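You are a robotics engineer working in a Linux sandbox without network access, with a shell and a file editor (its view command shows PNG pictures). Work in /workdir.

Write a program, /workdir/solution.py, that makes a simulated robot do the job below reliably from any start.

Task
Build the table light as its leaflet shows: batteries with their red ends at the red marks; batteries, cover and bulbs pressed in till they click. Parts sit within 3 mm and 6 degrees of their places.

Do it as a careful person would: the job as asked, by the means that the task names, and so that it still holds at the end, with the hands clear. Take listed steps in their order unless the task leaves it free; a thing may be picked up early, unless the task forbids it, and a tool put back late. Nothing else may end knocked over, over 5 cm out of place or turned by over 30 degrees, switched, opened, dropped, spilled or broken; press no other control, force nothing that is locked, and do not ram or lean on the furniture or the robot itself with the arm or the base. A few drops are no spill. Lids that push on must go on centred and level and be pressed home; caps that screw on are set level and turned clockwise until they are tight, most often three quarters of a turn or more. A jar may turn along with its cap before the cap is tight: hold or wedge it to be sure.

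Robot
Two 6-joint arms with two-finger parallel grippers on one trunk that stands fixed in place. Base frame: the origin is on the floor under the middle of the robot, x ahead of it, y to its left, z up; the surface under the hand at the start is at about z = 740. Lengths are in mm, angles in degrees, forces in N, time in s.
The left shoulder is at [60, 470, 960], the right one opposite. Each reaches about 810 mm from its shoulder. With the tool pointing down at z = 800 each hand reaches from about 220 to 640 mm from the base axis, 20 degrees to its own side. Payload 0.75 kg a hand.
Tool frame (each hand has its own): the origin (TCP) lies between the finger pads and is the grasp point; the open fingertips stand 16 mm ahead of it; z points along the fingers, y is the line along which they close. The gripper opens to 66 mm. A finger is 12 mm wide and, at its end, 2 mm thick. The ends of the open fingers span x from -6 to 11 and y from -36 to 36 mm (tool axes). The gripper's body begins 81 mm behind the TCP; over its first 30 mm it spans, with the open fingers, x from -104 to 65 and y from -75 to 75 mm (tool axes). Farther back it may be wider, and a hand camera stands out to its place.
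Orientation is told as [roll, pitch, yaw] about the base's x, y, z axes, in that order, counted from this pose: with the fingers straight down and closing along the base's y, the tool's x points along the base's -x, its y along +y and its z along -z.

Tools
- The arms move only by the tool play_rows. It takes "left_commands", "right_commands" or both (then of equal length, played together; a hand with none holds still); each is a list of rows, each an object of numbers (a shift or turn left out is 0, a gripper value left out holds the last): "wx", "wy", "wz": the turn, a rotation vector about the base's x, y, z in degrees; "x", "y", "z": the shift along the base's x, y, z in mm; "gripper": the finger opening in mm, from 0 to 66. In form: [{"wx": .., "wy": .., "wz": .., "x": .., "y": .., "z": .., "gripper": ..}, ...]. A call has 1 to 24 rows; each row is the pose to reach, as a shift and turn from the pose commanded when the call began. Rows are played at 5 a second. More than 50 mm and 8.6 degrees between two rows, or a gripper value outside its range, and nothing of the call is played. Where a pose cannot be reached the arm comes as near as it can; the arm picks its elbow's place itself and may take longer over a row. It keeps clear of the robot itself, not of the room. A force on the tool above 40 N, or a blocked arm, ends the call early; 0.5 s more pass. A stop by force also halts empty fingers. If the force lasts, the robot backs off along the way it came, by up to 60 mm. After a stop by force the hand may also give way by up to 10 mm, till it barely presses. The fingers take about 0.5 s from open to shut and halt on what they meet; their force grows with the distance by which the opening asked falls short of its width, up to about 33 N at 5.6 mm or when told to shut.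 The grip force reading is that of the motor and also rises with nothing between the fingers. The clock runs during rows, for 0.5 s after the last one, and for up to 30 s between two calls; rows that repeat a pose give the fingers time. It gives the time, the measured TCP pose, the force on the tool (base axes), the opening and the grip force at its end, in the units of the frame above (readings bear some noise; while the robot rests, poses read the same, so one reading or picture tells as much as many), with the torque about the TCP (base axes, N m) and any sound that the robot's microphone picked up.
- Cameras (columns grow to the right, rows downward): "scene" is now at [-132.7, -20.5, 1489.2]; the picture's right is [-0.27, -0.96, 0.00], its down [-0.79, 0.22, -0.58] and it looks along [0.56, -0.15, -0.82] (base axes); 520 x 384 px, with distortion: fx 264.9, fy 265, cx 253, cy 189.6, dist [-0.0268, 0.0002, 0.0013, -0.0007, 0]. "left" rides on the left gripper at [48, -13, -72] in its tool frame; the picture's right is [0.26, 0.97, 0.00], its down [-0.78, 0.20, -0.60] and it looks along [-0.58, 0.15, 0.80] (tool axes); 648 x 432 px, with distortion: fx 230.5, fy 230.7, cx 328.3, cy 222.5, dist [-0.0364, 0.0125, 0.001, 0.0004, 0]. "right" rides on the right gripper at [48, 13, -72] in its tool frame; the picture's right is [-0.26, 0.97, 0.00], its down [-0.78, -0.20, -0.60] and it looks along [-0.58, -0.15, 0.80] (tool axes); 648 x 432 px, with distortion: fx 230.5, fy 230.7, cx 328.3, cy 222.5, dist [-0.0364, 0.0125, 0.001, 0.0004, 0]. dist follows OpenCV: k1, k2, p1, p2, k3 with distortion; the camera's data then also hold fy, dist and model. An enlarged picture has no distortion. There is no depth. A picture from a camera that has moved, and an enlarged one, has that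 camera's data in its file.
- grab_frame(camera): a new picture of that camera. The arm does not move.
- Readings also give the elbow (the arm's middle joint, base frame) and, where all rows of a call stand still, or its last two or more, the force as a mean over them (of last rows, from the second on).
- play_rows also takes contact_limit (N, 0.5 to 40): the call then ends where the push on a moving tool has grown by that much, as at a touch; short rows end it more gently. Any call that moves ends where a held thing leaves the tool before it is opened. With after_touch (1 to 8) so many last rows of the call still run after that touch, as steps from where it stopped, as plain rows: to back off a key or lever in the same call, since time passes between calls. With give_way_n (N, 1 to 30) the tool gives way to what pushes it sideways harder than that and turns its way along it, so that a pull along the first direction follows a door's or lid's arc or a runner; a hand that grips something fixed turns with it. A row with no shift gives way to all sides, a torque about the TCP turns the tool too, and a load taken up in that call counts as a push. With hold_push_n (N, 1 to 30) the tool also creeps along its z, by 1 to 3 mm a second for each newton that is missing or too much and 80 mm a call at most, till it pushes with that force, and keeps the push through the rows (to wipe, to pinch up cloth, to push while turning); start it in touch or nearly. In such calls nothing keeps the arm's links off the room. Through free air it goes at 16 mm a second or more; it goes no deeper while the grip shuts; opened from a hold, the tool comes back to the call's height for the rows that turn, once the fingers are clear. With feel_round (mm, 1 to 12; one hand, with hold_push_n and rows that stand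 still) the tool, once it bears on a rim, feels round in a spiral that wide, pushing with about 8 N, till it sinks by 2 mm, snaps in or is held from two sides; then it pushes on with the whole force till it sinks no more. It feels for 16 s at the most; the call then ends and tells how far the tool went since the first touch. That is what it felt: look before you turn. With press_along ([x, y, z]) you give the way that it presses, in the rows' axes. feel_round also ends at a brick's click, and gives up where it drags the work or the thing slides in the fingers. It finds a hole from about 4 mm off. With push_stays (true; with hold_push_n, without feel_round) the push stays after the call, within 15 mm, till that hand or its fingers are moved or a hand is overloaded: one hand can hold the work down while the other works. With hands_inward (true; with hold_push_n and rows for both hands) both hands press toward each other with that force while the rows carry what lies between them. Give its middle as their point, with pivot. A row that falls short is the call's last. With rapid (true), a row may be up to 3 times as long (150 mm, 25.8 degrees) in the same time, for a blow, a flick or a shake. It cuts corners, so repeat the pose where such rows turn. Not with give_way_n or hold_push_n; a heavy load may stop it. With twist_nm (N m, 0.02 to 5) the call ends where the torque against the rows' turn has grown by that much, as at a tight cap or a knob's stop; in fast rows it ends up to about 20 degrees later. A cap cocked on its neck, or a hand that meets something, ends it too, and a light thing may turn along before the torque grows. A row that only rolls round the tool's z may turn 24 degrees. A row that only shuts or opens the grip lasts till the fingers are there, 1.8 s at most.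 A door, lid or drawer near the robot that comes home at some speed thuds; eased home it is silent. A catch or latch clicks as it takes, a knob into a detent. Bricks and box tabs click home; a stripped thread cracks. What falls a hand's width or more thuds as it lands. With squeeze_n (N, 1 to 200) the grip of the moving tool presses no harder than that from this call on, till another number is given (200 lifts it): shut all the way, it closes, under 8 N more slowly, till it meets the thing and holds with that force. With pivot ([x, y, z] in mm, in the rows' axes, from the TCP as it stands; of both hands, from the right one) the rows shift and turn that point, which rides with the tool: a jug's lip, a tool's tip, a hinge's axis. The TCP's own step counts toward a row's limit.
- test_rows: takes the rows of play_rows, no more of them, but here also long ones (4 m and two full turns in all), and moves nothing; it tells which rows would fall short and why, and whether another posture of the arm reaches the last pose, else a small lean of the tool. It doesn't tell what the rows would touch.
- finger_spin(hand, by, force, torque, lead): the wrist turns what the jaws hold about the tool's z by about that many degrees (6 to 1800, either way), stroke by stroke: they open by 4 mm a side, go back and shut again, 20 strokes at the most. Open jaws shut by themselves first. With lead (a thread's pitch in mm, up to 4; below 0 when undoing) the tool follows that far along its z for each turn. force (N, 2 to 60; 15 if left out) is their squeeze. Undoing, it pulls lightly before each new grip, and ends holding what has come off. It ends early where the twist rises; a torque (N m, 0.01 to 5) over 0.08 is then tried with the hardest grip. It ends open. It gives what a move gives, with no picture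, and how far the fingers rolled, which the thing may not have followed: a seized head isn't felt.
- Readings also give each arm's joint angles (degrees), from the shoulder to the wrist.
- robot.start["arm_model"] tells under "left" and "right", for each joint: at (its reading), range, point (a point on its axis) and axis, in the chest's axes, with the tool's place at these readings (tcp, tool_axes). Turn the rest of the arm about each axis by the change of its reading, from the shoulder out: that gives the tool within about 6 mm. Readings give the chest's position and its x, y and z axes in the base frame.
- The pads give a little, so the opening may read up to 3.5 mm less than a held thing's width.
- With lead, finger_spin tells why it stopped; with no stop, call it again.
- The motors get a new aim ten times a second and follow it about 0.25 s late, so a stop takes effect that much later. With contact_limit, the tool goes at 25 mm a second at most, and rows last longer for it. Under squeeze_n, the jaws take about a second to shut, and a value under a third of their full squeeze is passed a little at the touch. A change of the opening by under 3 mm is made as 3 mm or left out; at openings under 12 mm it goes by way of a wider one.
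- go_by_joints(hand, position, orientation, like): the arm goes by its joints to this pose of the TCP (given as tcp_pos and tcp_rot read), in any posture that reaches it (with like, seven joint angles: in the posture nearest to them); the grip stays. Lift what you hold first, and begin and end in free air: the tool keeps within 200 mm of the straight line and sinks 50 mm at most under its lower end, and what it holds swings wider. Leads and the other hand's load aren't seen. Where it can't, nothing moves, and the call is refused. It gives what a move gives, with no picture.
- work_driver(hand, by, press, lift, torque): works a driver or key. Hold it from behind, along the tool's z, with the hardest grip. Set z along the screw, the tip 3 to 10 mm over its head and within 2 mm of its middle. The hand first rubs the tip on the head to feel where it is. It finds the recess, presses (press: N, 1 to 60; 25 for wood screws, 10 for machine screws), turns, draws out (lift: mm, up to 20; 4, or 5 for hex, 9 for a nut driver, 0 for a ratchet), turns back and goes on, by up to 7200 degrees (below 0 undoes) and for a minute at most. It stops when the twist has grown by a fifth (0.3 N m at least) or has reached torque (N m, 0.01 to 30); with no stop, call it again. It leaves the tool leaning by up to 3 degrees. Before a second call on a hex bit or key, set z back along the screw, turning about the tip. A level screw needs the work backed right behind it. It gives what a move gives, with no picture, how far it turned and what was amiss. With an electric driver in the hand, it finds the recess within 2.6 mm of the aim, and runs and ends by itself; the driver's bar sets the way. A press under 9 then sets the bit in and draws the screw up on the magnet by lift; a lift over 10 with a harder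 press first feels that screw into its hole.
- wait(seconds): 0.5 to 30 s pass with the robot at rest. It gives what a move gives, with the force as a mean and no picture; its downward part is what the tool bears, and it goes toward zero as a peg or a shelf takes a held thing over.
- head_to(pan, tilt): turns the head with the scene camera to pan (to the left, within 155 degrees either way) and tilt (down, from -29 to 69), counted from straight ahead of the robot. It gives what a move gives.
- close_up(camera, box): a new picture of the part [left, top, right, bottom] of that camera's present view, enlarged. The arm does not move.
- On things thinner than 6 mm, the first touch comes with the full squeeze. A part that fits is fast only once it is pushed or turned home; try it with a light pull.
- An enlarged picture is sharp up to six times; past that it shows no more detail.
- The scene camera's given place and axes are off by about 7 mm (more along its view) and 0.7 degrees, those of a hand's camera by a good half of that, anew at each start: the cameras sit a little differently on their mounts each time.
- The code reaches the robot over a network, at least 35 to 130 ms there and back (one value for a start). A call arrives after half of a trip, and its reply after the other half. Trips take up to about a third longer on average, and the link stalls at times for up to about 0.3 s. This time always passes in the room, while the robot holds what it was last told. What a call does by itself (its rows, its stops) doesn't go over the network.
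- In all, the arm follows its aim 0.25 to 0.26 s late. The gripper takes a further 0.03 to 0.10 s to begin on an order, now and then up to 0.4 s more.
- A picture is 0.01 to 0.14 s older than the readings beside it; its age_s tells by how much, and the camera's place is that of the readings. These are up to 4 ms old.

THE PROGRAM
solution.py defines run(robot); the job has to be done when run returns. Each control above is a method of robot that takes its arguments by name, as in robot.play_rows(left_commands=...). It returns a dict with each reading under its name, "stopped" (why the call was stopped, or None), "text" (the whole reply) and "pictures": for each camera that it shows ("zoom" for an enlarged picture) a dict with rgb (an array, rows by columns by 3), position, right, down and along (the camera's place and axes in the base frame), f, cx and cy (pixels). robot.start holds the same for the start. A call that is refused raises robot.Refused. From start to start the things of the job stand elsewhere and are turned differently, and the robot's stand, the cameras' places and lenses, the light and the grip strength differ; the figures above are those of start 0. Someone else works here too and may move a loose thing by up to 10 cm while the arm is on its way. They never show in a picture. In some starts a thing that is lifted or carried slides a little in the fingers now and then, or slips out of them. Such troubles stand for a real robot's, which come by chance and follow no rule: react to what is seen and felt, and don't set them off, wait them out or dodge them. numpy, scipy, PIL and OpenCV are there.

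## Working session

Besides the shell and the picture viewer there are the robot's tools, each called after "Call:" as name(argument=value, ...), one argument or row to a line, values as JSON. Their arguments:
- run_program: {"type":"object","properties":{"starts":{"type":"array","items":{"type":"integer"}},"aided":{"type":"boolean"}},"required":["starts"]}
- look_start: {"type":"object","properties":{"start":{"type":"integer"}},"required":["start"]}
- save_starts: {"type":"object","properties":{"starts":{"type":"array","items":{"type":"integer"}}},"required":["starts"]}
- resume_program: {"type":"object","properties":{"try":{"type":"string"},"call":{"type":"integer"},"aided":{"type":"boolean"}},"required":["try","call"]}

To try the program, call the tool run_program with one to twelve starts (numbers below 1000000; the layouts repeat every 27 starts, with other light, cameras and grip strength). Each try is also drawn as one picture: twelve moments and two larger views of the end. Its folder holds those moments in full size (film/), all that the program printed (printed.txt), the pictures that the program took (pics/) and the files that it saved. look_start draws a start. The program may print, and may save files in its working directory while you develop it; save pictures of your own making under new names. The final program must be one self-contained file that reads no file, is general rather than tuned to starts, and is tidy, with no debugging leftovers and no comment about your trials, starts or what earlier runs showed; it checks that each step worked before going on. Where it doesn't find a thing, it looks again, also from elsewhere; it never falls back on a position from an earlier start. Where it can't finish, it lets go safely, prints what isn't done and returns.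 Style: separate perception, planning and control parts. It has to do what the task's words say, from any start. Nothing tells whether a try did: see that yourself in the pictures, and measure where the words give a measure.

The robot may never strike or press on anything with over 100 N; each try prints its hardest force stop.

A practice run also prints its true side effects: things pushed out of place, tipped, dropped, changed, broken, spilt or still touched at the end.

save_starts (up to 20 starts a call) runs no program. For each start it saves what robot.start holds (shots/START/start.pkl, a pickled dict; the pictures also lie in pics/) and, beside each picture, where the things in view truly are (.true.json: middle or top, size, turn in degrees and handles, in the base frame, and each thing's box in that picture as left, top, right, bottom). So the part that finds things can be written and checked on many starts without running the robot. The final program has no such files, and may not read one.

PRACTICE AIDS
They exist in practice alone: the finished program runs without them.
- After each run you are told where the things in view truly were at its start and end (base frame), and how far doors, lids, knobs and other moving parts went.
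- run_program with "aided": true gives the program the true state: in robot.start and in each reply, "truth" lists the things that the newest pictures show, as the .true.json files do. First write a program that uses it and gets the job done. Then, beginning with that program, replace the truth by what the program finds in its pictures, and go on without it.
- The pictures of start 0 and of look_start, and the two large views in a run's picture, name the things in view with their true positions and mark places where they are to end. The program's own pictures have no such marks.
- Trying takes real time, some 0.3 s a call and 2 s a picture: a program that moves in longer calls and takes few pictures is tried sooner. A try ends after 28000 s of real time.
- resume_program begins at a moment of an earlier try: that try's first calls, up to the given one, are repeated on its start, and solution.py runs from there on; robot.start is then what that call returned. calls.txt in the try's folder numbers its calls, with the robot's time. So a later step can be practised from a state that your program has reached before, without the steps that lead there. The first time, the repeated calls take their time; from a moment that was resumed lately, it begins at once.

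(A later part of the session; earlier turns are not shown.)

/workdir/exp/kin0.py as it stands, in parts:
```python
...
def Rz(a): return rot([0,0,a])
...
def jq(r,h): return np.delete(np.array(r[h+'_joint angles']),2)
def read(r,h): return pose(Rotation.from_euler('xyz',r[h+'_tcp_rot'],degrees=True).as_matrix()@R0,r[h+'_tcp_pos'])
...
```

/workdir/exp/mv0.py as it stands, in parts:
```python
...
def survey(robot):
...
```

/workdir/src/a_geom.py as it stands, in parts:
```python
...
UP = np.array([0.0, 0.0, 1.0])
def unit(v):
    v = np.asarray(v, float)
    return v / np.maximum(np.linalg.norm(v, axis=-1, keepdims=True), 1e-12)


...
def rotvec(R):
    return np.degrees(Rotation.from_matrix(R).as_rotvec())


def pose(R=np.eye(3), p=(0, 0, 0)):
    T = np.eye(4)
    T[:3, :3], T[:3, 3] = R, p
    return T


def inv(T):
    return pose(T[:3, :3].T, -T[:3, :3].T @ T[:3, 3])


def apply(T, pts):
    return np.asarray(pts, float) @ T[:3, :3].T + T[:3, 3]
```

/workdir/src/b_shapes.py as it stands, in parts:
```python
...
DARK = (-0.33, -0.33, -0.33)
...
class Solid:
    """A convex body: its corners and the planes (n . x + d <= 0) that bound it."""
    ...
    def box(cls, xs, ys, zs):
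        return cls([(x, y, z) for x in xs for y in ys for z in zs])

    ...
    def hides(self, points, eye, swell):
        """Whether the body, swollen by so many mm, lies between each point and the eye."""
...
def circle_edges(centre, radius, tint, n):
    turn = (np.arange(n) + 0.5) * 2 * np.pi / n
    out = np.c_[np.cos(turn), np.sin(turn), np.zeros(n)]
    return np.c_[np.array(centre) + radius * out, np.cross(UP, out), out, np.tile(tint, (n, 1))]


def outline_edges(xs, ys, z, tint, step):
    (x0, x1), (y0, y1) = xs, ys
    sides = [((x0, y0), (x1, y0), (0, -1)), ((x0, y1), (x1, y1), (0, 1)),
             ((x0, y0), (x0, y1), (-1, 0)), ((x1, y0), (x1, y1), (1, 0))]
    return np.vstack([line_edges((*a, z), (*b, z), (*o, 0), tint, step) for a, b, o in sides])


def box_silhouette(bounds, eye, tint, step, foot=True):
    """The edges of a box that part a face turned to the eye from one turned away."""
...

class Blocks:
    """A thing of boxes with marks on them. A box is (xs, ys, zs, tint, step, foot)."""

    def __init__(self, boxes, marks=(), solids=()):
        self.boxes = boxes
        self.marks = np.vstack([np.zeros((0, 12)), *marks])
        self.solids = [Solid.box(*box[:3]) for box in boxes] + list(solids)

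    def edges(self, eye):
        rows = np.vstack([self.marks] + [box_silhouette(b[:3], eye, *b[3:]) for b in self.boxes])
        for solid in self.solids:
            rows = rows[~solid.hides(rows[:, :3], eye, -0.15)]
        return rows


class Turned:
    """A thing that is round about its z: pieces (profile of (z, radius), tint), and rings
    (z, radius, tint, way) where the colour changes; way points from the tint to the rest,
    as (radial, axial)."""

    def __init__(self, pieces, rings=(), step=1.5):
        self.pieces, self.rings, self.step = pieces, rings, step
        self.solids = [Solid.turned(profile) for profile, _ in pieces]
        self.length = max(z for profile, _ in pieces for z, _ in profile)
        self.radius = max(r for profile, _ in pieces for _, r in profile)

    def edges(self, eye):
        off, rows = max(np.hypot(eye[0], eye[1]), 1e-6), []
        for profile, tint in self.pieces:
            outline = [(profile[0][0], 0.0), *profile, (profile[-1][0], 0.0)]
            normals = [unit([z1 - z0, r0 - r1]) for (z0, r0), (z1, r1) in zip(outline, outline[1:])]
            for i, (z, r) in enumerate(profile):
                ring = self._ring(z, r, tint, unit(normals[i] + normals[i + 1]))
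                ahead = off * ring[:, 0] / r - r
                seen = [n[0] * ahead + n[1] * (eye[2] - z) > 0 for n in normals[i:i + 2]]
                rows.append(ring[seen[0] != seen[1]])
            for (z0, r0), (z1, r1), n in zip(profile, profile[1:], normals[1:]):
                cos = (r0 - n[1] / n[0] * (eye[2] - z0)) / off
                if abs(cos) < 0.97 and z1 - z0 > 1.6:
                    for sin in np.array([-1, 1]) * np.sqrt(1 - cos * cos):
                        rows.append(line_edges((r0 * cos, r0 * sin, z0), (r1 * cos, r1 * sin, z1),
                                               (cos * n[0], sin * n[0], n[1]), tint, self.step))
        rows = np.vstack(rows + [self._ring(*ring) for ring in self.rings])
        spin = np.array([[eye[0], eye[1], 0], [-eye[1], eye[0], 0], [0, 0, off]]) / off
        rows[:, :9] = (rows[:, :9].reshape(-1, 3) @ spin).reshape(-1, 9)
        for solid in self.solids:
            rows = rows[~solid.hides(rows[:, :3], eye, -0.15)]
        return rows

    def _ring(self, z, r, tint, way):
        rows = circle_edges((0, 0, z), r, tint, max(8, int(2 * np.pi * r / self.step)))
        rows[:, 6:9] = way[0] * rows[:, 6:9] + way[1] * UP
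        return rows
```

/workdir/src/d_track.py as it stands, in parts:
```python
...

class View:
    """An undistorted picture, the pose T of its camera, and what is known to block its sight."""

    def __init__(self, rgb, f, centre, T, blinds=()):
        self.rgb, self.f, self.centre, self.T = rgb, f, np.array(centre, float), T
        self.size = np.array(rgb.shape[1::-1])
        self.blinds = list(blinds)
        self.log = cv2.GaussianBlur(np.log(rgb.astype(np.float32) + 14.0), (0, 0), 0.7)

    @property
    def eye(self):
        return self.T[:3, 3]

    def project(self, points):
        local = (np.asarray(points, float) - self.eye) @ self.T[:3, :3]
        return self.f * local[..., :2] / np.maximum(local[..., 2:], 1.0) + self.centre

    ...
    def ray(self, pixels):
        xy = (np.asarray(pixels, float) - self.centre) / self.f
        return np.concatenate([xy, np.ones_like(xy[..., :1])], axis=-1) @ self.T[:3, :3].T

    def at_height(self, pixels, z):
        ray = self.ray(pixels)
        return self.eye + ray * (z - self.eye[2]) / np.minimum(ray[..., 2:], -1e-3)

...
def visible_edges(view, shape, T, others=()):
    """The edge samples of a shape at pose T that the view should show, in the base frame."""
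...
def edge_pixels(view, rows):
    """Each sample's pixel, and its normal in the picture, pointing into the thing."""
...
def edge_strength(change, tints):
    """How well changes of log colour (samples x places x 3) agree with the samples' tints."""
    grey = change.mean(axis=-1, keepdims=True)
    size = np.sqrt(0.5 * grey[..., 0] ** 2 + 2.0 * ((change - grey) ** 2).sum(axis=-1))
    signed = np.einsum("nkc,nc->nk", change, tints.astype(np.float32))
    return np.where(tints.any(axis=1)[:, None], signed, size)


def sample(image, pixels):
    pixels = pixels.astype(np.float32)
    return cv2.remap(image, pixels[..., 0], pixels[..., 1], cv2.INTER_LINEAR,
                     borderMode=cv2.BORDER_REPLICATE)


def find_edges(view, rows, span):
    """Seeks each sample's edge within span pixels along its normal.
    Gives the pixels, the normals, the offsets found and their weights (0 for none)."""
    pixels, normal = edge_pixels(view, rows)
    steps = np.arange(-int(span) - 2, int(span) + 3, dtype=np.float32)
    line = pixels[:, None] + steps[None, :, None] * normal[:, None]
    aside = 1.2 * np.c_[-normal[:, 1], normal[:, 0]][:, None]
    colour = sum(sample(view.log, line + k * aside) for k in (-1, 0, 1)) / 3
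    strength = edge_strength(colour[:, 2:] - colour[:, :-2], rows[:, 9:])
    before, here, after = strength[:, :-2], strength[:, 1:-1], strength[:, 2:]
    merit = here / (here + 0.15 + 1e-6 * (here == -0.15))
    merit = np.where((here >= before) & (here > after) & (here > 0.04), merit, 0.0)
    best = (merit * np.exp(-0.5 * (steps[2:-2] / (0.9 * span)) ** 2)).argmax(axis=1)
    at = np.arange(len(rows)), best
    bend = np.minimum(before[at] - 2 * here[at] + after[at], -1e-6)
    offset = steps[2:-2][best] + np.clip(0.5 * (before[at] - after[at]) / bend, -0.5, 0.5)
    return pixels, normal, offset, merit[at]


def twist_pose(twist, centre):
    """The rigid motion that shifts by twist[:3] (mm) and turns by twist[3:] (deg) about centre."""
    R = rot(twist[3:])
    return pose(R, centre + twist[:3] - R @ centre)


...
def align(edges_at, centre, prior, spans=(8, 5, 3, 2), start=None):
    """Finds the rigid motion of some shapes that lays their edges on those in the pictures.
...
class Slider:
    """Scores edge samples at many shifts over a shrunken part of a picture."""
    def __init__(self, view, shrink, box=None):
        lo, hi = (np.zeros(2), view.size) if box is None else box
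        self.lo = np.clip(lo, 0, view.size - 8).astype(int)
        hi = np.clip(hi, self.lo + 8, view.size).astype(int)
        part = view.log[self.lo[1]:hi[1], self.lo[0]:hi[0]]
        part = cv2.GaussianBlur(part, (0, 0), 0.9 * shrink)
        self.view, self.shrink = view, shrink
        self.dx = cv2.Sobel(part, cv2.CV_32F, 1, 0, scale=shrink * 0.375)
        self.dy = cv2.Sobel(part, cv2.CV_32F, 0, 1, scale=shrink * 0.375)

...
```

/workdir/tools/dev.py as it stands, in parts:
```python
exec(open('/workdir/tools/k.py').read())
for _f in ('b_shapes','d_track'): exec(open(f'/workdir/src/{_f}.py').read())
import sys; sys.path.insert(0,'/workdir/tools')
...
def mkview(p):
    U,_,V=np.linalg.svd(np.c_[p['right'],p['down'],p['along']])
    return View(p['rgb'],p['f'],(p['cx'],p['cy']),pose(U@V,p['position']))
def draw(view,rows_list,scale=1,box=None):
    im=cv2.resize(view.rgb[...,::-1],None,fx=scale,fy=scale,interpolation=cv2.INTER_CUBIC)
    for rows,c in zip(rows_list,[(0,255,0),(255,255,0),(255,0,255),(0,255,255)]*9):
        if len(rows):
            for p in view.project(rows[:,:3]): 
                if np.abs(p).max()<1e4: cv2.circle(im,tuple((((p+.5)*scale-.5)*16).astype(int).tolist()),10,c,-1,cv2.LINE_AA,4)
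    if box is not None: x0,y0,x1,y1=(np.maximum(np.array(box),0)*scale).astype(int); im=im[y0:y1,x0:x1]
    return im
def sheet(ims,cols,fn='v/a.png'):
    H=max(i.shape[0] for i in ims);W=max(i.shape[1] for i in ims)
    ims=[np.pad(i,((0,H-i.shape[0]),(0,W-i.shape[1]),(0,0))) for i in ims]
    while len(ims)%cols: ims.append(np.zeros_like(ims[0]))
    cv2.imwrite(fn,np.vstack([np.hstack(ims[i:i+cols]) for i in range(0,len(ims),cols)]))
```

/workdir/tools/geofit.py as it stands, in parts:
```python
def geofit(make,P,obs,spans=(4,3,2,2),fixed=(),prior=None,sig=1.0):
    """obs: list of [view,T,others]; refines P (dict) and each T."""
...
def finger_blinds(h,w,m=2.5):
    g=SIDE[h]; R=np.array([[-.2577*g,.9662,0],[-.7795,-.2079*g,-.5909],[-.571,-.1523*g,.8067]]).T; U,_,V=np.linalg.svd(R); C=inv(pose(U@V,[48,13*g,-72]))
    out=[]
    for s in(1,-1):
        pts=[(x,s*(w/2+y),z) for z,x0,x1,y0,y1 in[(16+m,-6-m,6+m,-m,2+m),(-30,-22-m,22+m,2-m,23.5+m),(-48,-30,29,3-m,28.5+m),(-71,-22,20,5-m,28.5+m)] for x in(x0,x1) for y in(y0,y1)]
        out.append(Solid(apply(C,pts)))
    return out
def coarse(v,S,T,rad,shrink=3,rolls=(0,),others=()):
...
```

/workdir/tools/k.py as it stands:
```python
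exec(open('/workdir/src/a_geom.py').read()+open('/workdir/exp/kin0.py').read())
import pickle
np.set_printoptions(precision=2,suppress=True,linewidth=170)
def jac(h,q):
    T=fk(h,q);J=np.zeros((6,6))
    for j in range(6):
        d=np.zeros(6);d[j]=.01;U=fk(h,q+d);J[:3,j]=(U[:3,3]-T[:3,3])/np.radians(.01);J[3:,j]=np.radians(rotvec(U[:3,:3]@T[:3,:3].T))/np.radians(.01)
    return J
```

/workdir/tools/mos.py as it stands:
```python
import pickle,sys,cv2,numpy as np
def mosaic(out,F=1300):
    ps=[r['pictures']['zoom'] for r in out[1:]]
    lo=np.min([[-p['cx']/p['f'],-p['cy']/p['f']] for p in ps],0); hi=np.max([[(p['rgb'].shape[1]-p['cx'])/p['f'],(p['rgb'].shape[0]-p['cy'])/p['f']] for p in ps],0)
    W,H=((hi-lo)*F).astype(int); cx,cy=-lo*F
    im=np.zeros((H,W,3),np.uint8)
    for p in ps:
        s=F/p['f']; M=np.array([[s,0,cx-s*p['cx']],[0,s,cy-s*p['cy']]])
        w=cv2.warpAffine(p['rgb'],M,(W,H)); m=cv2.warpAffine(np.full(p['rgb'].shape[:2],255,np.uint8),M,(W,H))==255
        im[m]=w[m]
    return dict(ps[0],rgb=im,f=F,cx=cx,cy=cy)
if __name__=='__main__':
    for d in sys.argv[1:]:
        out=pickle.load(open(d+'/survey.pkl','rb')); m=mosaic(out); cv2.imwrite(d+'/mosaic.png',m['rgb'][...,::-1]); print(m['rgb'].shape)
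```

View /workdir/v/a.png

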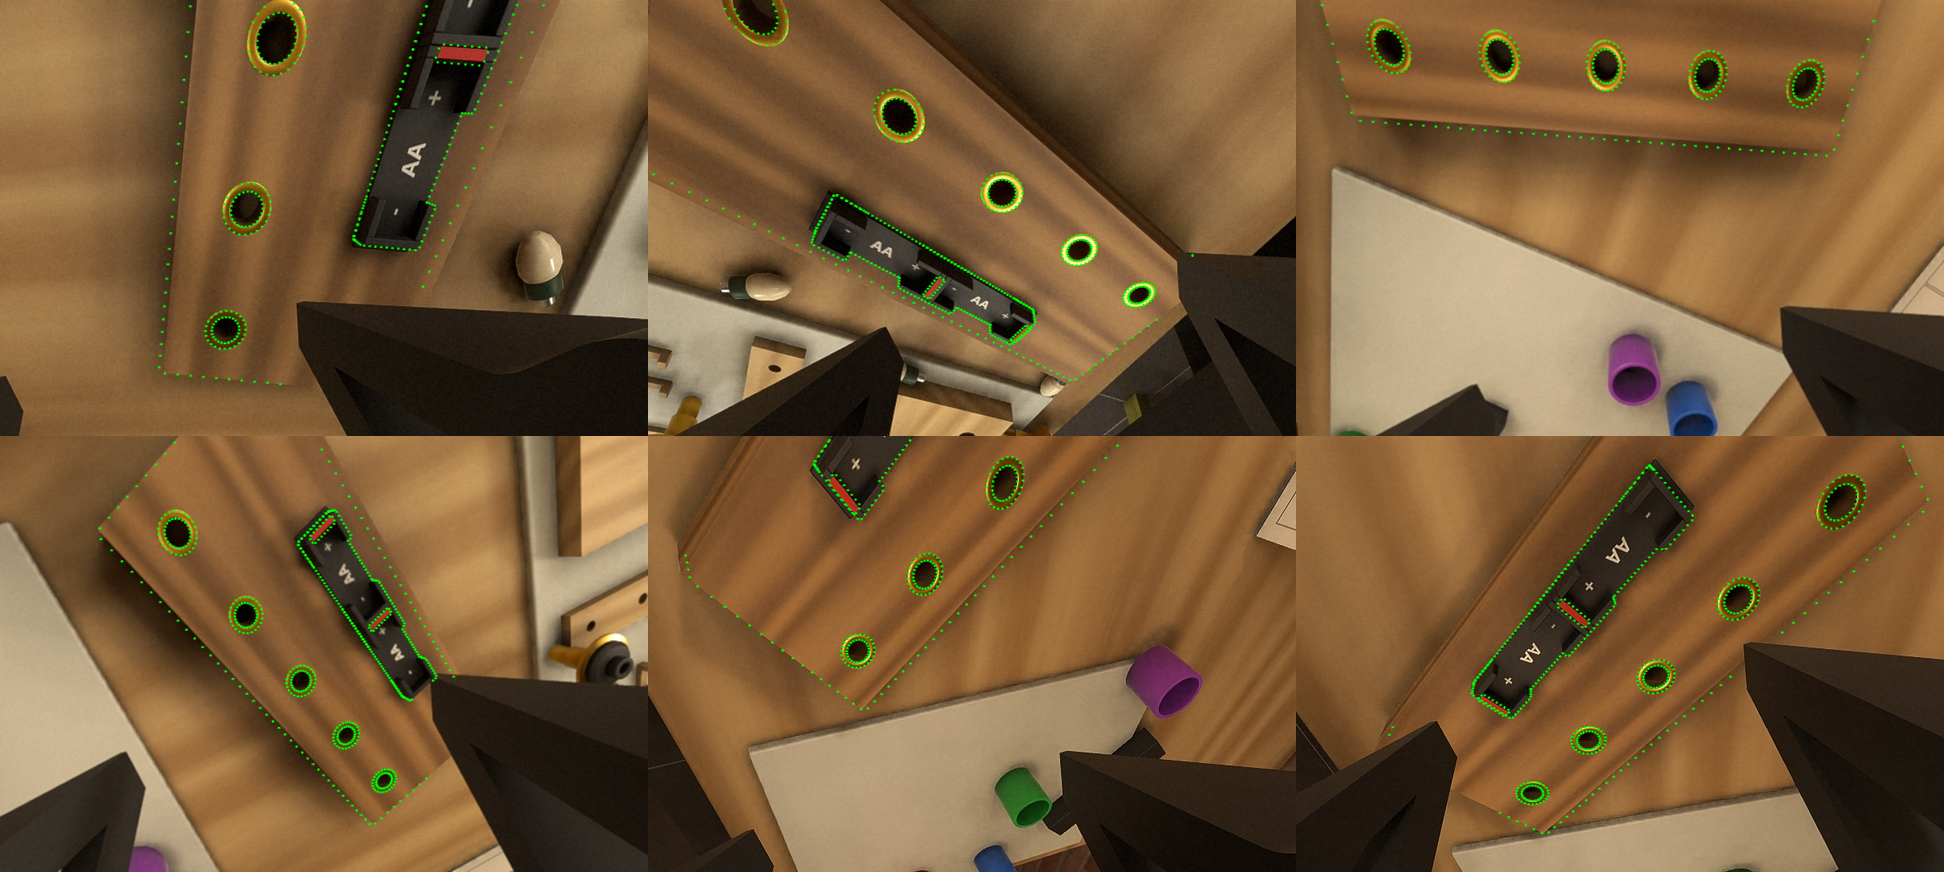

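```bash
cd /workdir; python3 - <<'E'
s=open('src/d_track.py').read()
a=s.index('def find_edges'); b=s.index('def twist_pose')
s=s[:a]+'''def find_edges(view, rows, span):
    """Seeks each sample's edge within span pixels along its normal.
    Gives the pixels, the normals, the offsets found and their weights (0 for none)."""
    pixels, normal = edge_pixels(view, rows)
    steps = np.arange(-int(span) - 3, int(span) + 4, dtype=np.float32)
    line = pixels[:, None] + steps[None, :, None] * normal[:, None]
    aside = 1.2 * np.c_[-normal[:, 1], normal[:, 0]][:, None]
    colour = sum(sample(view.smooth, line + k * aside) for k in (-1, 0, 1)) / 3
    change = colour[:, 2:] - colour[:, :-2]
    level = cv2.blur(colour, (5, 1), borderType=cv2.BORDER_REPLICATE)[:, 1:-1] + BLACK_LEVEL
    strength = np.maximum(edge_strength(change / level, rows[:, 9:]), 0.0)
    here = strength[:, 2:-2]
    peak = (here >= strength[:, 1:-3]) & (here > strength[:, 3:-1]) & (here > 0.04)
    merit = peak * here / (here + 0.15)
    best = (merit * np.exp(-0.5 * (steps[3:-3] / (0.9 * span)) ** 2)).argmax(axis=1)
    each, around = np.arange(len(rows)), np.arange(-2, 3)
    near = change[each[:, None], best[:, None] + 2 + around]
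    mass = np.maximum(np.einsum("nkc,nc->nk", near, near[:, 2]), 0.0) ** 3 + 1e-6
    return pixels, normal, steps[3:-3][best] + mass @ around / mass.sum(axis=1), merit[each, best]


'''+s[b:]
s=s.replace("        self.log = cv2.GaussianBlur(np.log(rgb.astype(np.float32) + 14.0), (0, 0), 0.7)\n","        self.smooth = cv2.GaussianBlur(rgb.astype(np.float32), (0, 0), 0.7)\n")
s=s.replace("part = view.log[self.lo[1]:hi[1], self.lo[0]:hi[0]]","part = np.log(view.smooth[self.lo[1]:hi[1], self.lo[0]:hi[0]] + BLACK_LEVEL)")
s=s.replace("class View:","BLACK_LEVEL = 14.0\n\n\nclass View:")
open('src/d_track.py','w').write(s)
s=open('/tmp/a.py').read()
s=s.replace("((-125,125),(-P['W'],P['W']),(0,H)","((-P['X'],P['X']),(P['W0'],P['W1']),(0,H)").replace("W=55,","W0=-56,W1=53,X=125,").replace("H=28","H=30").replace("fl=31","fl=33").replace("top=42","top=41").replace("spans=(5,4,3,2,2))","spans=(12,9,6,4,3,2,2),fixed=('H','y','pitch'))").replace("sheet(","0 and sheet(")
open('/tmp/base.py','w').write(s)
E
python3 /tmp/base.py
cat > /tmp/a.py <<'E'
exec(open('/workdir/tools/dev.py').read()); exec(open('/workdir/tools/geofit.py').read())
log={l['name']:l for l in pickle.load(open('runs/008_start3/log.pkl','rb')) if l['kind']=='pic'}
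def frame(a,p):
    a=unit(a); x=unit(np.cross([0.01,1,0.02],a)); return pose(np.c_[x,np.cross(a,x),a],p)
def init(name,p0,z0,p1,z1,L):
    v=mkview(log[name]['zoom']); r0,r1=v.ray(p0),v.ray(p1)
    a=v.at_height(p0,z0); b=v.at_height(p1,z1); k=L/np.linalg.norm(b-a); a=v.eye+(a-v.eye)*k; b=v.eye+(b-v.eye)*k
    return [v,frame(b-a,a),()]
def stem(P):
    L=P['L']
    return Turned([([(0,P['rp']-1.5),(2,P['rp']),(P['zp'],P['rp'])],BRASS),([(P['zp'],P['rs']),(L-P['d0'],P['rs'])],BRASS),([(L-P['d0'],P['rd0']),(L-P['d1'],P['rd'])],ANY),
      ([(L-P['d1'],P['rb']),(L-P['b1'],P['rb']),(L-P['b2'],P['rb2'])],DARK),([(L-P['b2'],P['rk']),(L,P['rk'])],DARK)],[(L,P['rh'],DARK,(1,0))],step=1)
def bulb(P):
    return Turned([([(0,P['rp0']),(P['zc'],P['rp']),(P['z1'],P['rp'])],ANY),([(P['z1'],P['rc']),(P['z2'],P['rc'])],DARK),
      ([(P['z2'],P['r2']),(P['z2']+3.5,P['r3']),(P['z2']+8,P['r4']),(P['z2']+13.5,P['r5']),(P['z2']+18,P['r6']),(39,P['r7'])],ANY)],step=.7)
def batt(P):
    return Turned([([(0,P['r']),(P['zr'],P['r'])],TINT['blue']),([(P['zr'],P['r']),(P['L'],P['r'])],TINT['red'])],[(P['zr'],P['r'],(.8,0,-.8),(0,-1))],step=1)
ims=[]
o=init('stem',[400,150],753,[222,258],762,60); o2=init('side',[225,0],750,[357,245],829,70)
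P=dict(L=60,rp=5.8,zp=17,rs=7,d0=17,d1=14,rd0=19,rd=19.5,rb=15.3,b1=11,b2=7.5,rb2=12.5,rk=7,rh=3.3)
geofit(stem,P,[o],spans=(12,9,6,4,3,2),fixed=('L','rd','rh'),prior=lambda o:np.diag(1/np.array([9,9,9,5,5,5.])**2)); ims.append(draw(o[0],[visible_edges(o[0],stem(P),o[1])],2,(180,110,430,320)))
v=mkview(log['top']['zoom']); c=v.eye+unit(v.ray([351,197]))*np.linalg.norm(v.eye-[409,215,829]); o2=[v,pose(np.eye(3),c-[0,0,80]),()]
v=mkview(log['side']['zoom']); c=v.eye+unit(v.ray([357,245]))*np.linalg.norm(v.eye-[409,215,829]); o3=[v,pose(np.eye(3),c-[0,0,80]),()]
P['L']=80
for q in (o2,o3):
    v,T,_=q; S=stem(P); f=align(lambda G:[(v,visible_edges(v,S,G@T))],apply(T,[0,0,70]),np.diag(1/np.array([9,9,9,5,5,5.])**2),spans=(14,10,6)); q[1]=f.motion@T
geofit(stem,P,[o2,o3],spans=(6,4,3,2),fixed=('L','rd','rp','zp'),sig=.3); ims+= [draw(q[0],[visible_edges(q[0],stem(P),q[1])],2,b) for q,b in((o2,(220,50,470,320)),(o3,(190,20,440,290)))]
o=init('bulb',[338,68],753,[297,318],756,39)
P=dict(rp0=1.7,zc=1.5,rp=2.6,z1=8,rc=5.6,z2=18,r2=5,r3=6.4,r4=6.9,r5=5.8,r6=3.6,r7=1.3)
geofit(bulb,P,[o],spans=(8,6,4,3,2),prior=lambda o:np.diag(1/np.array([9,9,9,2,2,5.])**2)); ims.append(draw(o[0],[visible_edges(o[0],bulb(P),o[1])],2,(220,55,420,330)))
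o=init('batt',[322,260],755,[122,306],755,49.5)
P=dict(r=7.1,zr=36,L=49.5)
geofit(batt,P,[o],spans=(8,6,4,3,2),fixed=('r',),prior=lambda o:np.diag(1/np.array([9,9,9,2,2,5.])**2)); ims.append(draw(o[0],[visible_edges(o[0],batt(P),o[1])],2,(90,200,340,360)))
ims.append(cv2.resize(log['cover']['zoom']['rgb'][...,::-1],(500,336)))
sheet(ims,3)
import json,glob
print({t['name']:t['size'] for f in glob.glob('shots/*/pics/*true.json') for t in json.load(open(f))['things']})
E
python3 /tmp/a.py
```

```text
42
hy=-29.86(0.03) hw=10.94(0.02) hl=57.33(0.05) top=39.45(0.08) e=15.31(0.09) e2=15.20(0.07) rz=-0.13(0.07) iz=-0.50(0.07) ro=9.23(0.01) ri=6.31(0.01) mt=1.53(0.02) mw=7.10(0.03) mz=42.00(0.07) m0=-1.53(0.03) m1=55.39(0.04) W0=-57.81(0.05) W1=51.80(0.03) X=124.70(0.05) fl=32.61(0.08) share 0.87
rp=5.65(0.09) zp=17.78(0.15) rs=7.27(0.06) d0=18.33(0.12) d1=15.56(0.10) rd0=18.55(0.28) rb=15.39(0.12) b1=11.03(0.44) b2=8.01(0.10) rb2=12.92(0.36) rk=6.95(0.08) share 0.88
rs=7.45(0.04) d0=17.98(0.13) d1=14.97(0.09) rd0=19.47(0.09) rb=15.37(0.03) b1=10.66(0.19) b2=7.84(0.13) rb2=12.95(0.14) rk=7.00(0.07) rh=3.22(0.09) share 0.81
rp0=1.71(0.35) zc=1.42(1.00) rp=2.39(0.07) z1=7.85(0.12) rc=5.95(0.08) z2=17.35(0.12) r2=5.92(0.18) r3=7.55(0.15) r4=7.81(0.13) r5=7.07(0.15) r6=5.02(0.18) r7=2.02(0.30) share 0.88
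zr=36.37(0.17) L=50.58(0.24) share 0.98
{'table light base': [250.0, 110.0, 42.0], 'short stem': [39.0, 39.0, 60.0], 'red shade': [38.0, 37.0, 40.0], 'medium stem': [39.0, 39.0, 80.0], 'yellow shade': [38.0, 37.0, 40.0], 'tall stem': [39.0, 39.0, 100.0], 'green shade': [38.0, 37.0, 40.0], 'purple shade': [38.0, 37.0, 40.0], 'blue shade': [38.0, 37.0, 40.0], 'push-in bulb': [15.0, 15.0, 39.0], 'battery': [50.0, 14.0, 14.0]}
```

View /workdir/v/a.png

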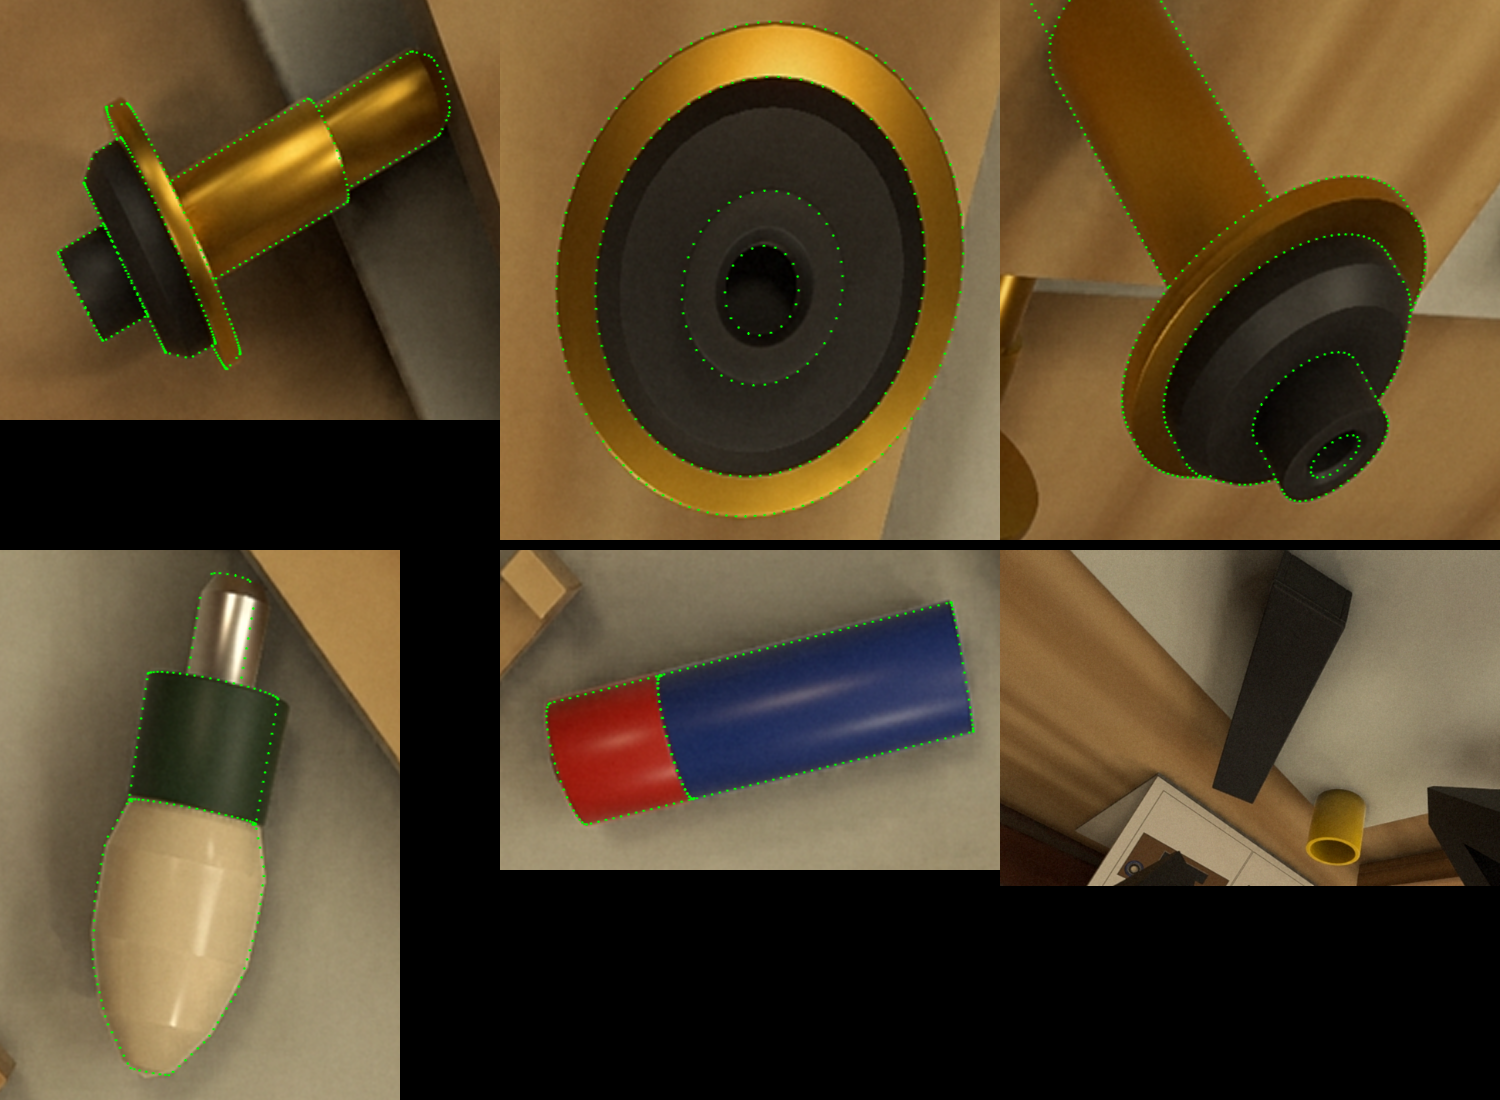

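```bash
cd /workdir; python3 - <<'E'
s=open('src/b_shapes.py').read()
a=s.index('class Blocks'); b=s.index('class Turned')
s=s[:a]+'''def own_edges(rows, eye, solids, tints):
    """Drops the samples that a thing hides itself, and those with their own tint behind them."""
    for solid in solids:
        rows = rows[~solid.hides(rows[:, :3], eye, -0.15)]
    for solid, tint in zip(solids, tints):
        if any(tint):
            beyond = rows[:, :3] + 0.4 * rows[:, 6:9]
            behind = solid.hides(beyond + 60 * unit(beyond - eye), eye, 0.0)
            rows = rows[~(behind & np.all(rows[:, 9:] == tint, axis=1))]
    return rows


class Blocks:
    """A thing of boxes with marks on them. A box is (xs, ys, zs, tint, step, foot)."""

    def __init__(self, boxes, marks=()):
        self.boxes = boxes
        self.marks = np.vstack([np.zeros((0, 12)), *marks])
        self.solids = [Solid.box(*box[:3]) for box in boxes]

    def edges(self, eye):
        rows = np.vstack([box_silhouette(box[:3], eye, *box[3:]) for box in self.boxes])
        return np.vstack([own_edges(rows, eye, self.solids, [box[3] for box in self.boxes]),
                          own_edges(self.marks, eye, self.solids, [])])


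'''+s[b:]
s=s.replace('''        rows = np.vstack(rows + [self._ring(*ring) for ring in self.rings])
        spin = np.array([[eye[0], eye[1], 0], [-eye[1], eye[0], 0], [0, 0, off]]) / off
        rows[:, :9] = (rows[:, :9].reshape(-1, 3) @ spin).reshape(-1, 9)
        for solid in self.solids:
            rows = rows[~solid.hides(rows[:, :3], eye, -0.15)]
        return rows
''','''        turned_eye = np.array([off, 0.0, eye[2]])
        marks = np.vstack([np.zeros((0, 12))] + [self._ring(*ring) for ring in self.rings])
        rows = np.vstack([own_edges(np.vstack(rows), turned_eye, self.solids, self.tints),
                          own_edges(marks, turned_eye, self.solids, [])])
        spin = np.array([[eye[0], eye[1], 0], [-eye[1], eye[0], 0], [0, 0, off]]) / off
        rows[:, :9] = (rows[:, :9].reshape(-1, 3) @ spin).reshape(-1, 9)
        return rows
''').replace("        self.length = max(","        self.tints = [tint for _, tint in pieces]\n        self.length = max(")
open('src/b_shapes.py','w').write(s)
E
cat > /tmp/rack.py <<'E'
exec(open('/workdir/tools/dev.py').read()); exec(open('/workdir/tools/geofit.py').read())
def make(P):
    marks=[circle_edges((P['hx0'],y*P['hp']+P['hy'],P['rz']),P['hr'],DARK,16) for y in(-1,0,1)]+[circle_edges((P['hx1'],y*P['hp']+P['hy'],P['rz']),P['hr'],DARK,16) for y in(-.5,.5)]
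    marks+=[circle_edges((P['bx'],y*P['bp']+P['by'],P['bz']),P['br'],DARK,10) for y in range(-2,3)]
    W=(.9,.1,-1.)
    return Blocks([((-P['X'],P['X']),(-P['Y'],P['Y']),(0,8),(-.9,-.1,1),8,False),((P['x0'],P['x1']),(P['y0'],P['y1']),(8,P['rz']),W,6,True),((P['bx0'],P['bx1']),(P['by0'],P['by1']),(8,P['bz']),W,6,True)],marks)
P=dict(X=168,Y=125,x0=-137,x1=-25,y0=-106,y1=106,rz=26,hx0=-113,hx1=-48,hp=72,hy=0,hr=6.3,bx=30,bp=44,by=0,bz=18,br=3.3,bx0=16,bx1=44,by0=-105,by1=105)
S=make(P); obs=[]
for s,d,c in((1,'007',(395,220)),(6,'007',(410,270)),(9,'007',(405,250))):
    v=mkview(mosaic(pickle.load(open(f'runs/{d}_start{s}/survey.pkl','rb')))); best=None; sl=Slider(v,8,(np.array([200,300]),np.array([1000,1000])))
    for a in range(-8,9,2):
        T=pose(Rz(a),[*c,740]); sc,dd=sl.best(visible_edges(v,S,T),90)
        if best is None or sc>best[0]: T[:3,3]=v.at_height(v.project(T[:3,3])+dd,740); best=sc,T
    T=best[1]; f=align(lambda G:[(v,visible_edges(v,S,G@T))],T[:3,3],np.diag(1/np.array([20,20,9,1,1,5.])**2),spans=(20,14,10,6,4,3)); T0=f.motion@T; print(s,best[0],f.share,T0[:3,3],rotvec(T0[:3,:3])); obs.append([v,T0,()])
    n=0
    for l in pickle.load(open(f'runs/007_start{s}/log.pkl','rb')):
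        if l['kind']=='pic' and l['tgt'][1]>150 and n<9:
            v=mkview(l['zoom']); v.blinds=finger_blinds(l['h'],66)
            T,sc=coarse(v,S,T0,50,4,(-4,-2,0,2,4))
            f=align(lambda G:[(v,visible_edges(v,S,G@T))],T[:3,3],np.diag(1/np.array([9,9,9,3,3,3.])**2),spans=(14,10,6,4,3))
            if f.share>.3 and f.count>80: obs.append([v,f.motion@T,()]); n+=1
print(len(obs))
geofit(make,P,obs,spans=(10,7,5,4,3,2),fixed=('Y',))
S=make(P); sheet([draw(v,[visible_edges(v,S,T)],box=(250,450,898,936) if v.size[0]>1000 else None) for v,T,_ in obs[0:6:2]],3)
E
time python3 /tmp/rack.py
```

```text
1 0.6058684587478638 0.71571072319202 [406.48 203.93 744.5 ] [-1.12 -0.53 -0.16]
6 0.5715616345405579 0.7231920199501247 [411.01 310.91 749.04] [-0.23 -1.2  -0.41]
9 0.5416176915168762 0.7581047381546134 [406.61 244.41 726.  ] [-1.35  0.1  -0.88]
30
X=170.03(0.11) x0=-140.39(0.13) x1=-24.89(0.11) y0=-105.60(0.07) y1=105.41(0.10) rz=27.44(0.10) hx0=-115.30(0.13) hx1=-49.98(0.12) hp=72.33(0.05) hy=-0.07(0.07) hr=6.65(0.01) bx=30.37(0.11) bp=44.20(0.03) by=-0.05(0.06) bz=17.30(0.10) br=3.64(0.02) bx0=15.46(0.10) bx1=45.35(0.11) by0=-105.49(0.09) by1=105.35(0.14) share 0.88
real	0m9.195s
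user	0m9.176s
sys	0m0.296s
```

View /workdir/v/a.png

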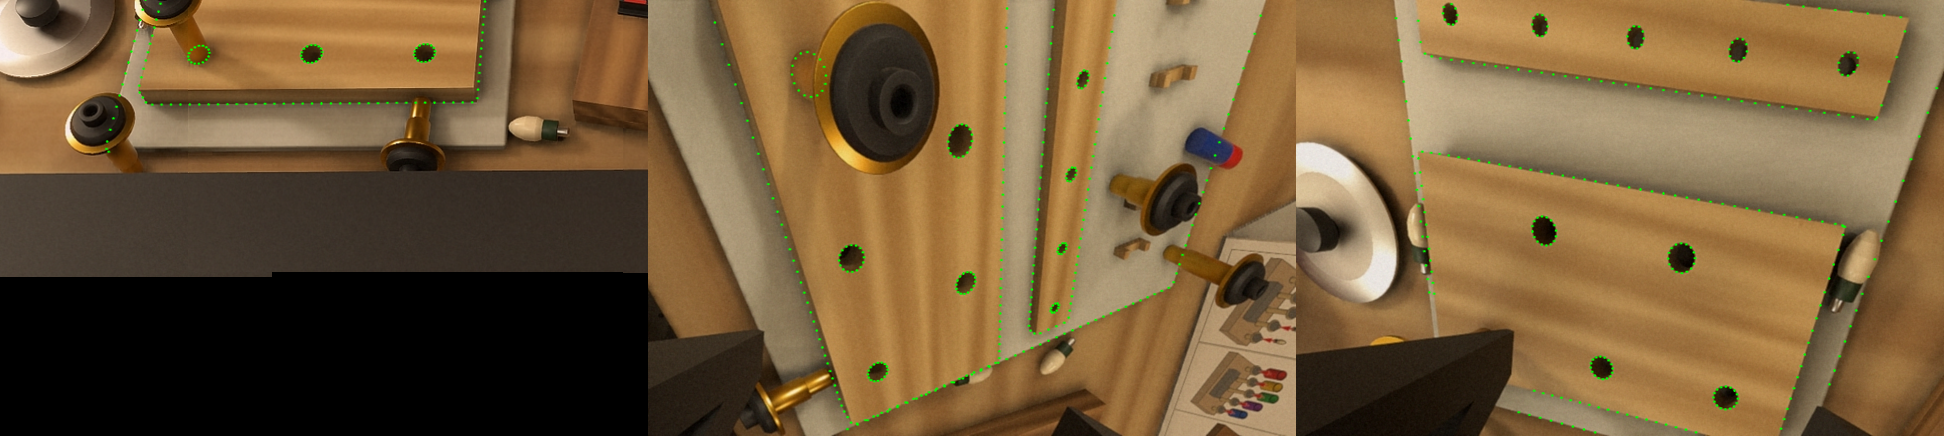

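```bash
cd /workdir; cat > src/c_things.py <<'E'


# ======================================================================================
# The kit, as measured on the things themselves (mm, each in its own frame)
# ======================================================================================

TABLE_Z = 740.0
MAT_TOP = 8.0
MAT_TINT = (-0.9, -0.1, 1.0)
WOOD_TINT = (0.9, 0.1, -1.0)

BOARD_TOP = 30.0
HOLES = [np.array([50.0 * i, 28.0, BOARD_TOP]) for i in range(-2, 3)]
HOLDER_Y = -27.0
BAYS = [np.array([x, HOLDER_Y, 39.7]) for x in (-28.45, 28.45)]
RED_MARKS = [np.array([x, HOLDER_Y, 42.0]) for x in (-1.5, 55.4)]
PEG = 18.0
PIN = 8.0
STEM_LENGTHS = (60.0, 80.0, 100.0)
DISH_BELOW_TOP = 15.0
RACK_HOLES = [np.array([x, y, 27.0]) for x, y in
              ((-115, -72), (-115, 0), (-115, 72), (-50, -36), (-50, 36))]


def base_shape():
    across = (HOLDER_Y - 10.95, HOLDER_Y + 10.95)
    boxes = [((-125, 125), (-55, 55), (0, BOARD_TOP), ANY, 6, False),
             ((-57.3, 57.3), across, (BOARD_TOP, 32.6), DARK, 2.5, True)]
    boxes += [(xs, across, (BOARD_TOP, 39.5), DARK, 2.5, True)
              for xs in ((-57.3, -42), (-15.2, 15.2), (42, 57.3))]
    marks = [circle_edges(hole, 9.2, BRASS, 24) for hole in HOLES]
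    marks += [circle_edges(hole - 0.4 * UP, 6.3, DARK, 24) + np.r_[0, 0, 0.3, np.zeros(9)]
              for hole in HOLES]
    marks += [outline_edges((x - 1.5, x + 1.5), (y - 7.1, y + 7.1), z, TINT["red"], 2)
              for x, y, z in RED_MARKS]
    return Blocks(boxes, marks)


def tray_shape():
    """The mat that carries the two racks and the battery cradles."""
    boxes = [((-170, 170), (-125, 125), (0, MAT_TOP), MAT_TINT, 8, False),
             ((-140, -25), (-105, 105), (MAT_TOP, 27), WOOD_TINT, 6, True),
             ((15, 45), (-105, 105), (MAT_TOP, 17), WOOD_TINT, 6, True)]
    marks = [circle_edges(hole, 6.6, DARK, 16) for hole in RACK_HOLES]
    marks += [circle_edges((30, 44 * i, 17), 3.6, DARK, 10) for i in range(-2, 3)]
    shape = Blocks(boxes, marks)
    shape.solids += [Solid.box((88, 112), (y - 2.5, y + 2.5), (MAT_TOP, 19))
                     for y in (-66, -34, 34, 66)]
    return shape


def stem_shape(length):
    top = length
    return Turned([([(0, 4.3), (1.8, 5.8), (PEG, 5.8)], BRASS),
                   ([(PEG, 7.4), (top - 18, 7.4)], BRASS),
                   ([(top - 18, 19.5), (top - 15, 19.5)], ANY),
                   ([(top - 15, 15.4), (top - 10.8, 15.4), (top - 7.9, 12.95)], DARK),
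                   ([(top - 7.9, 7.0), (top, 7.0)], DARK)],
                  [(top - 0.1, 3.7, DARK, (1, 0))], step=1.8)


def shade_shape(colour):
    return Turned([([(0, 18.75), (40, 18.75)], TINT[colour])], [(40, 15.9, ANY, (-1, 0))], step=2.2)


BASE = base_shape()
TRAY = tray_shape()
MAT = Blocks([((-170, 170), (-125, 125), (0, MAT_TOP), MAT_TINT, 8, False)])
COVER = Blocks([((-60, 60), (-13.5, 13.5), (0, 22), DARK, 2.5, True)])
STEMS = {length: stem_shape(length) for length in STEM_LENGTHS}
SHADES = {colour: shade_shape(colour) for colour in TINT}
BULB = Turned([([(0, 1.8), (1.4, 3.0), (PIN, 3.0)], ANY),
               ([(PIN, 6.2), (17, 6.2)], DARK),
               ([(17, 5.7), (21, 7.2), (27, 7.4), (33, 5.4), (37.5, 2.6), (38.8, 0.8)], ANY)],
              step=1.0)
BATTERY = Turned([([(0, 7.1), (36, 7.1)], TINT["blue"]), ([(36, 7.1), (49.8, 7.1)], TINT["red"])],
                 [(36, 7.1, (0.8, 0.0, -0.8), (0, -1))], step=1.5)
E
python3 - <<'E'
s=open('/workdir/src/c_things.py').read()
s=s.replace("""    marks += [circle_edges(hole - 0.4 * UP, 6.3, DARK, 24) + np.r_[0, 0, 0.3, np.zeros(9)]
              for hole in HOLES]
""","""    marks += [circle_edges(hole - 0.1 * UP, 6.3, DARK, 24) for hole in HOLES]
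""")
open('/workdir/src/c_things.py','w').write(s)
E
sed -i "s/('b_shapes','d_track')/('b_shapes','c_things','d_track')/" tools/dev.py
cat > /tmp/cal1.py <<'E'
exec(open('/workdir/tools/dev.py').read()); exec(open('/workdir/tools/geofit.py').read())
out={}
for s,c,yaw,tc in((1,(369,-32),170,(406,204)),(6,(357,32),-162,(411,311)),(9,(372,-23),-141,(406,244))):
    v=mkview(mosaic(pickle.load(open(f'runs/007_start{s}/survey.pkl','rb'))))
    TB=pose(Rz(yaw),[*c,740]); T,sc=coarse(v,BASE,TB,40,4,(-2,0,2)); f=align(lambda G:[(v,visible_edges(v,BASE,G@T))],T[:3,3],np.diag(1/np.array([20,20,20,2,2,2.])**2),spans=(14,10,6,4,3,2)); B=f.motion@T
    T=pose(np.eye(3),[*tc,740]); f=align(lambda G:[(v,visible_edges(v,TRAY,G@T))],T[:3,3],np.diag(1/np.array([20,20,20,2,2,2.])**2),spans=(20,14,10,6,4,3,2)); Y=f.motion@T
    rel=inv(B)@Y; print(s,'base',B[:3,3],rotvec(B[:3,:3]@TB[:3,:3].T),'tray',Y[:3,3],rotvec(Y[:3,:3]))
    # joint: common plane
    def lvl(T): a=np.degrees(np.arctan2(T[1,0],T[0,0])); return pose(Rz(a),[*T[:2,3],740])
    B,Y=lvl(B),lvl(Y)
    for it in range(8):
        sp=(10,8,6,4,3,2,2,2)[it]
        f=align(lambda G:[(v,visible_edges(v,BASE,G@B)),(v,visible_edges(v,TRAY,G@Y))],B[:3,3],np.diag(1/np.array([20,20,20,2,2,2.])**2),spans=(sp,sp)); v.T=inv(f.motion)@v.T
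        pr=np.diag(1/np.array([20,20,.001,.001,.001,2.])**2)
        B=align(lambda G:[(v,visible_edges(v,BASE,G@B))],B[:3,3],pr,spans=(sp,)).motion@B; Y=align(lambda G:[(v,visible_edges(v,TRAY,G@Y))],Y[:3,3],pr,spans=(sp,)).motion@Y
    Y=TB@inv(B)@Y; print('  scene cam',(TB@inv(B)@v.T)[:3,3],'tray',Y[:3,3])
    log=pickle.load(open(f'runs/007_start{s}/log.pkl','rb')); last={}
    for l in log:
        h=l['h']; q=jq(l['r'],h)
        if l['kind']=='move':
            pq,d=last.get(h,(q,np.zeros(6))); last[h]=q,np.clip(d+(q-pq),-1,1); continue
        v=mkview(l['zoom']); v.blinds=finger_blinds(h,66); C0=v.T.copy()
        S,T0=(TRAY,Y) if l['tgt'][1]>150 else (BASE,TB)
        T,sc=coarse(v,S,T0,56,4,(-4,-2,0,2,4)); v.T=T0@inv(T)@v.T
        f=align(lambda G:[(v,visible_edges(v,BASE,G@TB)),(v,visible_edges(v,TRAY,G@Y))],v.eye,np.diag(1/np.array([9,9,9,3,3,3.])**2),spans=(14,10,6,4,3,2))
        if f.share>.6 and f.count>120: out.setdefault((s,h),[]).append(dict(q=q,C0=C0,C=inv(f.motion)@v.T,info=f.info,d=last[h][1],T=read(l['r'],h),tray=S is TRAY))
pickle.dump(out,open('/tmp/cal.pkl','wb'))
for k,L in out.items():
    E=np.array([np.r_[(inv(l['C0'])@l['C'])[:3,3],rotvec((inv(l['C0'])@l['C'])[:3,:3])] for l in L]); print(k,len(L),E.mean(0),E.std(0),np.median([np.sqrt(np.diag(np.linalg.inv(l['info']))) for l in L],0))
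M=inv(L[0]['T'])@L[0]['C0']; print(np.mean([inv(l['T'])@l['C0'] for l in L],0).round(4).tolist())
E
time python3 /tmp/cal1.py
```

```text
1 base [372.98 -37.84 745.26] [-0.27 -0.3   0.5 ] tray [407.46 204.14 744.02] [-0.87  0.13  0.07]
  scene cam [-129.98   -0.44 1485.69] tray [407.42 210.   740.  ]
6 base [364.16  32.96 746.62] [ 0.33 -0.65 -0.34] tray [411.83 310.96 748.75] [ 0.18 -0.41 -0.02]
  scene cam [-126.53   -1.59 1490.35] tray [403.51 310.48 740.  ]
9 base [372.11 -37.14 729.56] [-0.71  0.61 -0.07] tray [407.66 244.71 725.18] [-0.95  0.81 -0.57]
  scene cam [-136.8     0.89 1496.96] tray [407.34 259.13 740.  ]
(1, 'left') 18 [ 1.31 -4.05  1.18  0.2  -0.74  0.8 ] [4.58 4.98 3.68 1.68 1.16 0.8 ] [0.87 0.87 0.47 0.21 0.2  0.07]
(1, 'right') 33 [-2.87  3.17 -2.3   0.71  1.27 -1.84] [1.66 1.71 1.46 1.81 1.54 1.12] [0.74 0.7  0.45 0.17 0.17 0.06]
(6, 'left') 33 [ 1.81  4.72 -2.81  0.51 -1.06  2.6 ] [2.93 3.7  1.93 2.46 1.38 1.16] [0.78 0.81 0.48 0.2  0.19 0.07]
(6, 'right') 32 [-2.69  0.39  3.11 -1.09  3.26 -4.59] [3.52 3.21 2.81 2.04 1.76 1.48] [0.7  0.72 0.51 0.17 0.17 0.06]
(9, 'left') 27 [ 3.46  1.82 11.49 -0.03  1.   -0.03] [5.85 4.31 5.05 2.05 1.52 0.93] [0.85 0.72 0.59 0.17 0.2  0.08]
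(9, 'right') 33 [ 2.2   1.11  1.89  0.05 -0.05 -0.46] [2.5  1.91 2.   0.87 0.79 0.61] [0.82 0.93 0.51 0.24 0.23 0.07]
[[-0.2575, -0.7756, -0.5763, 48.2788], [0.9663, -0.2062, -0.1542, 12.8941], [0.0008, -0.5966, 0.8026, -71.6201], [0.0, 0.0, 0.0, 1.0]]
real	0m18.485s
user	0m18.587s
sys	0m0.252s
```

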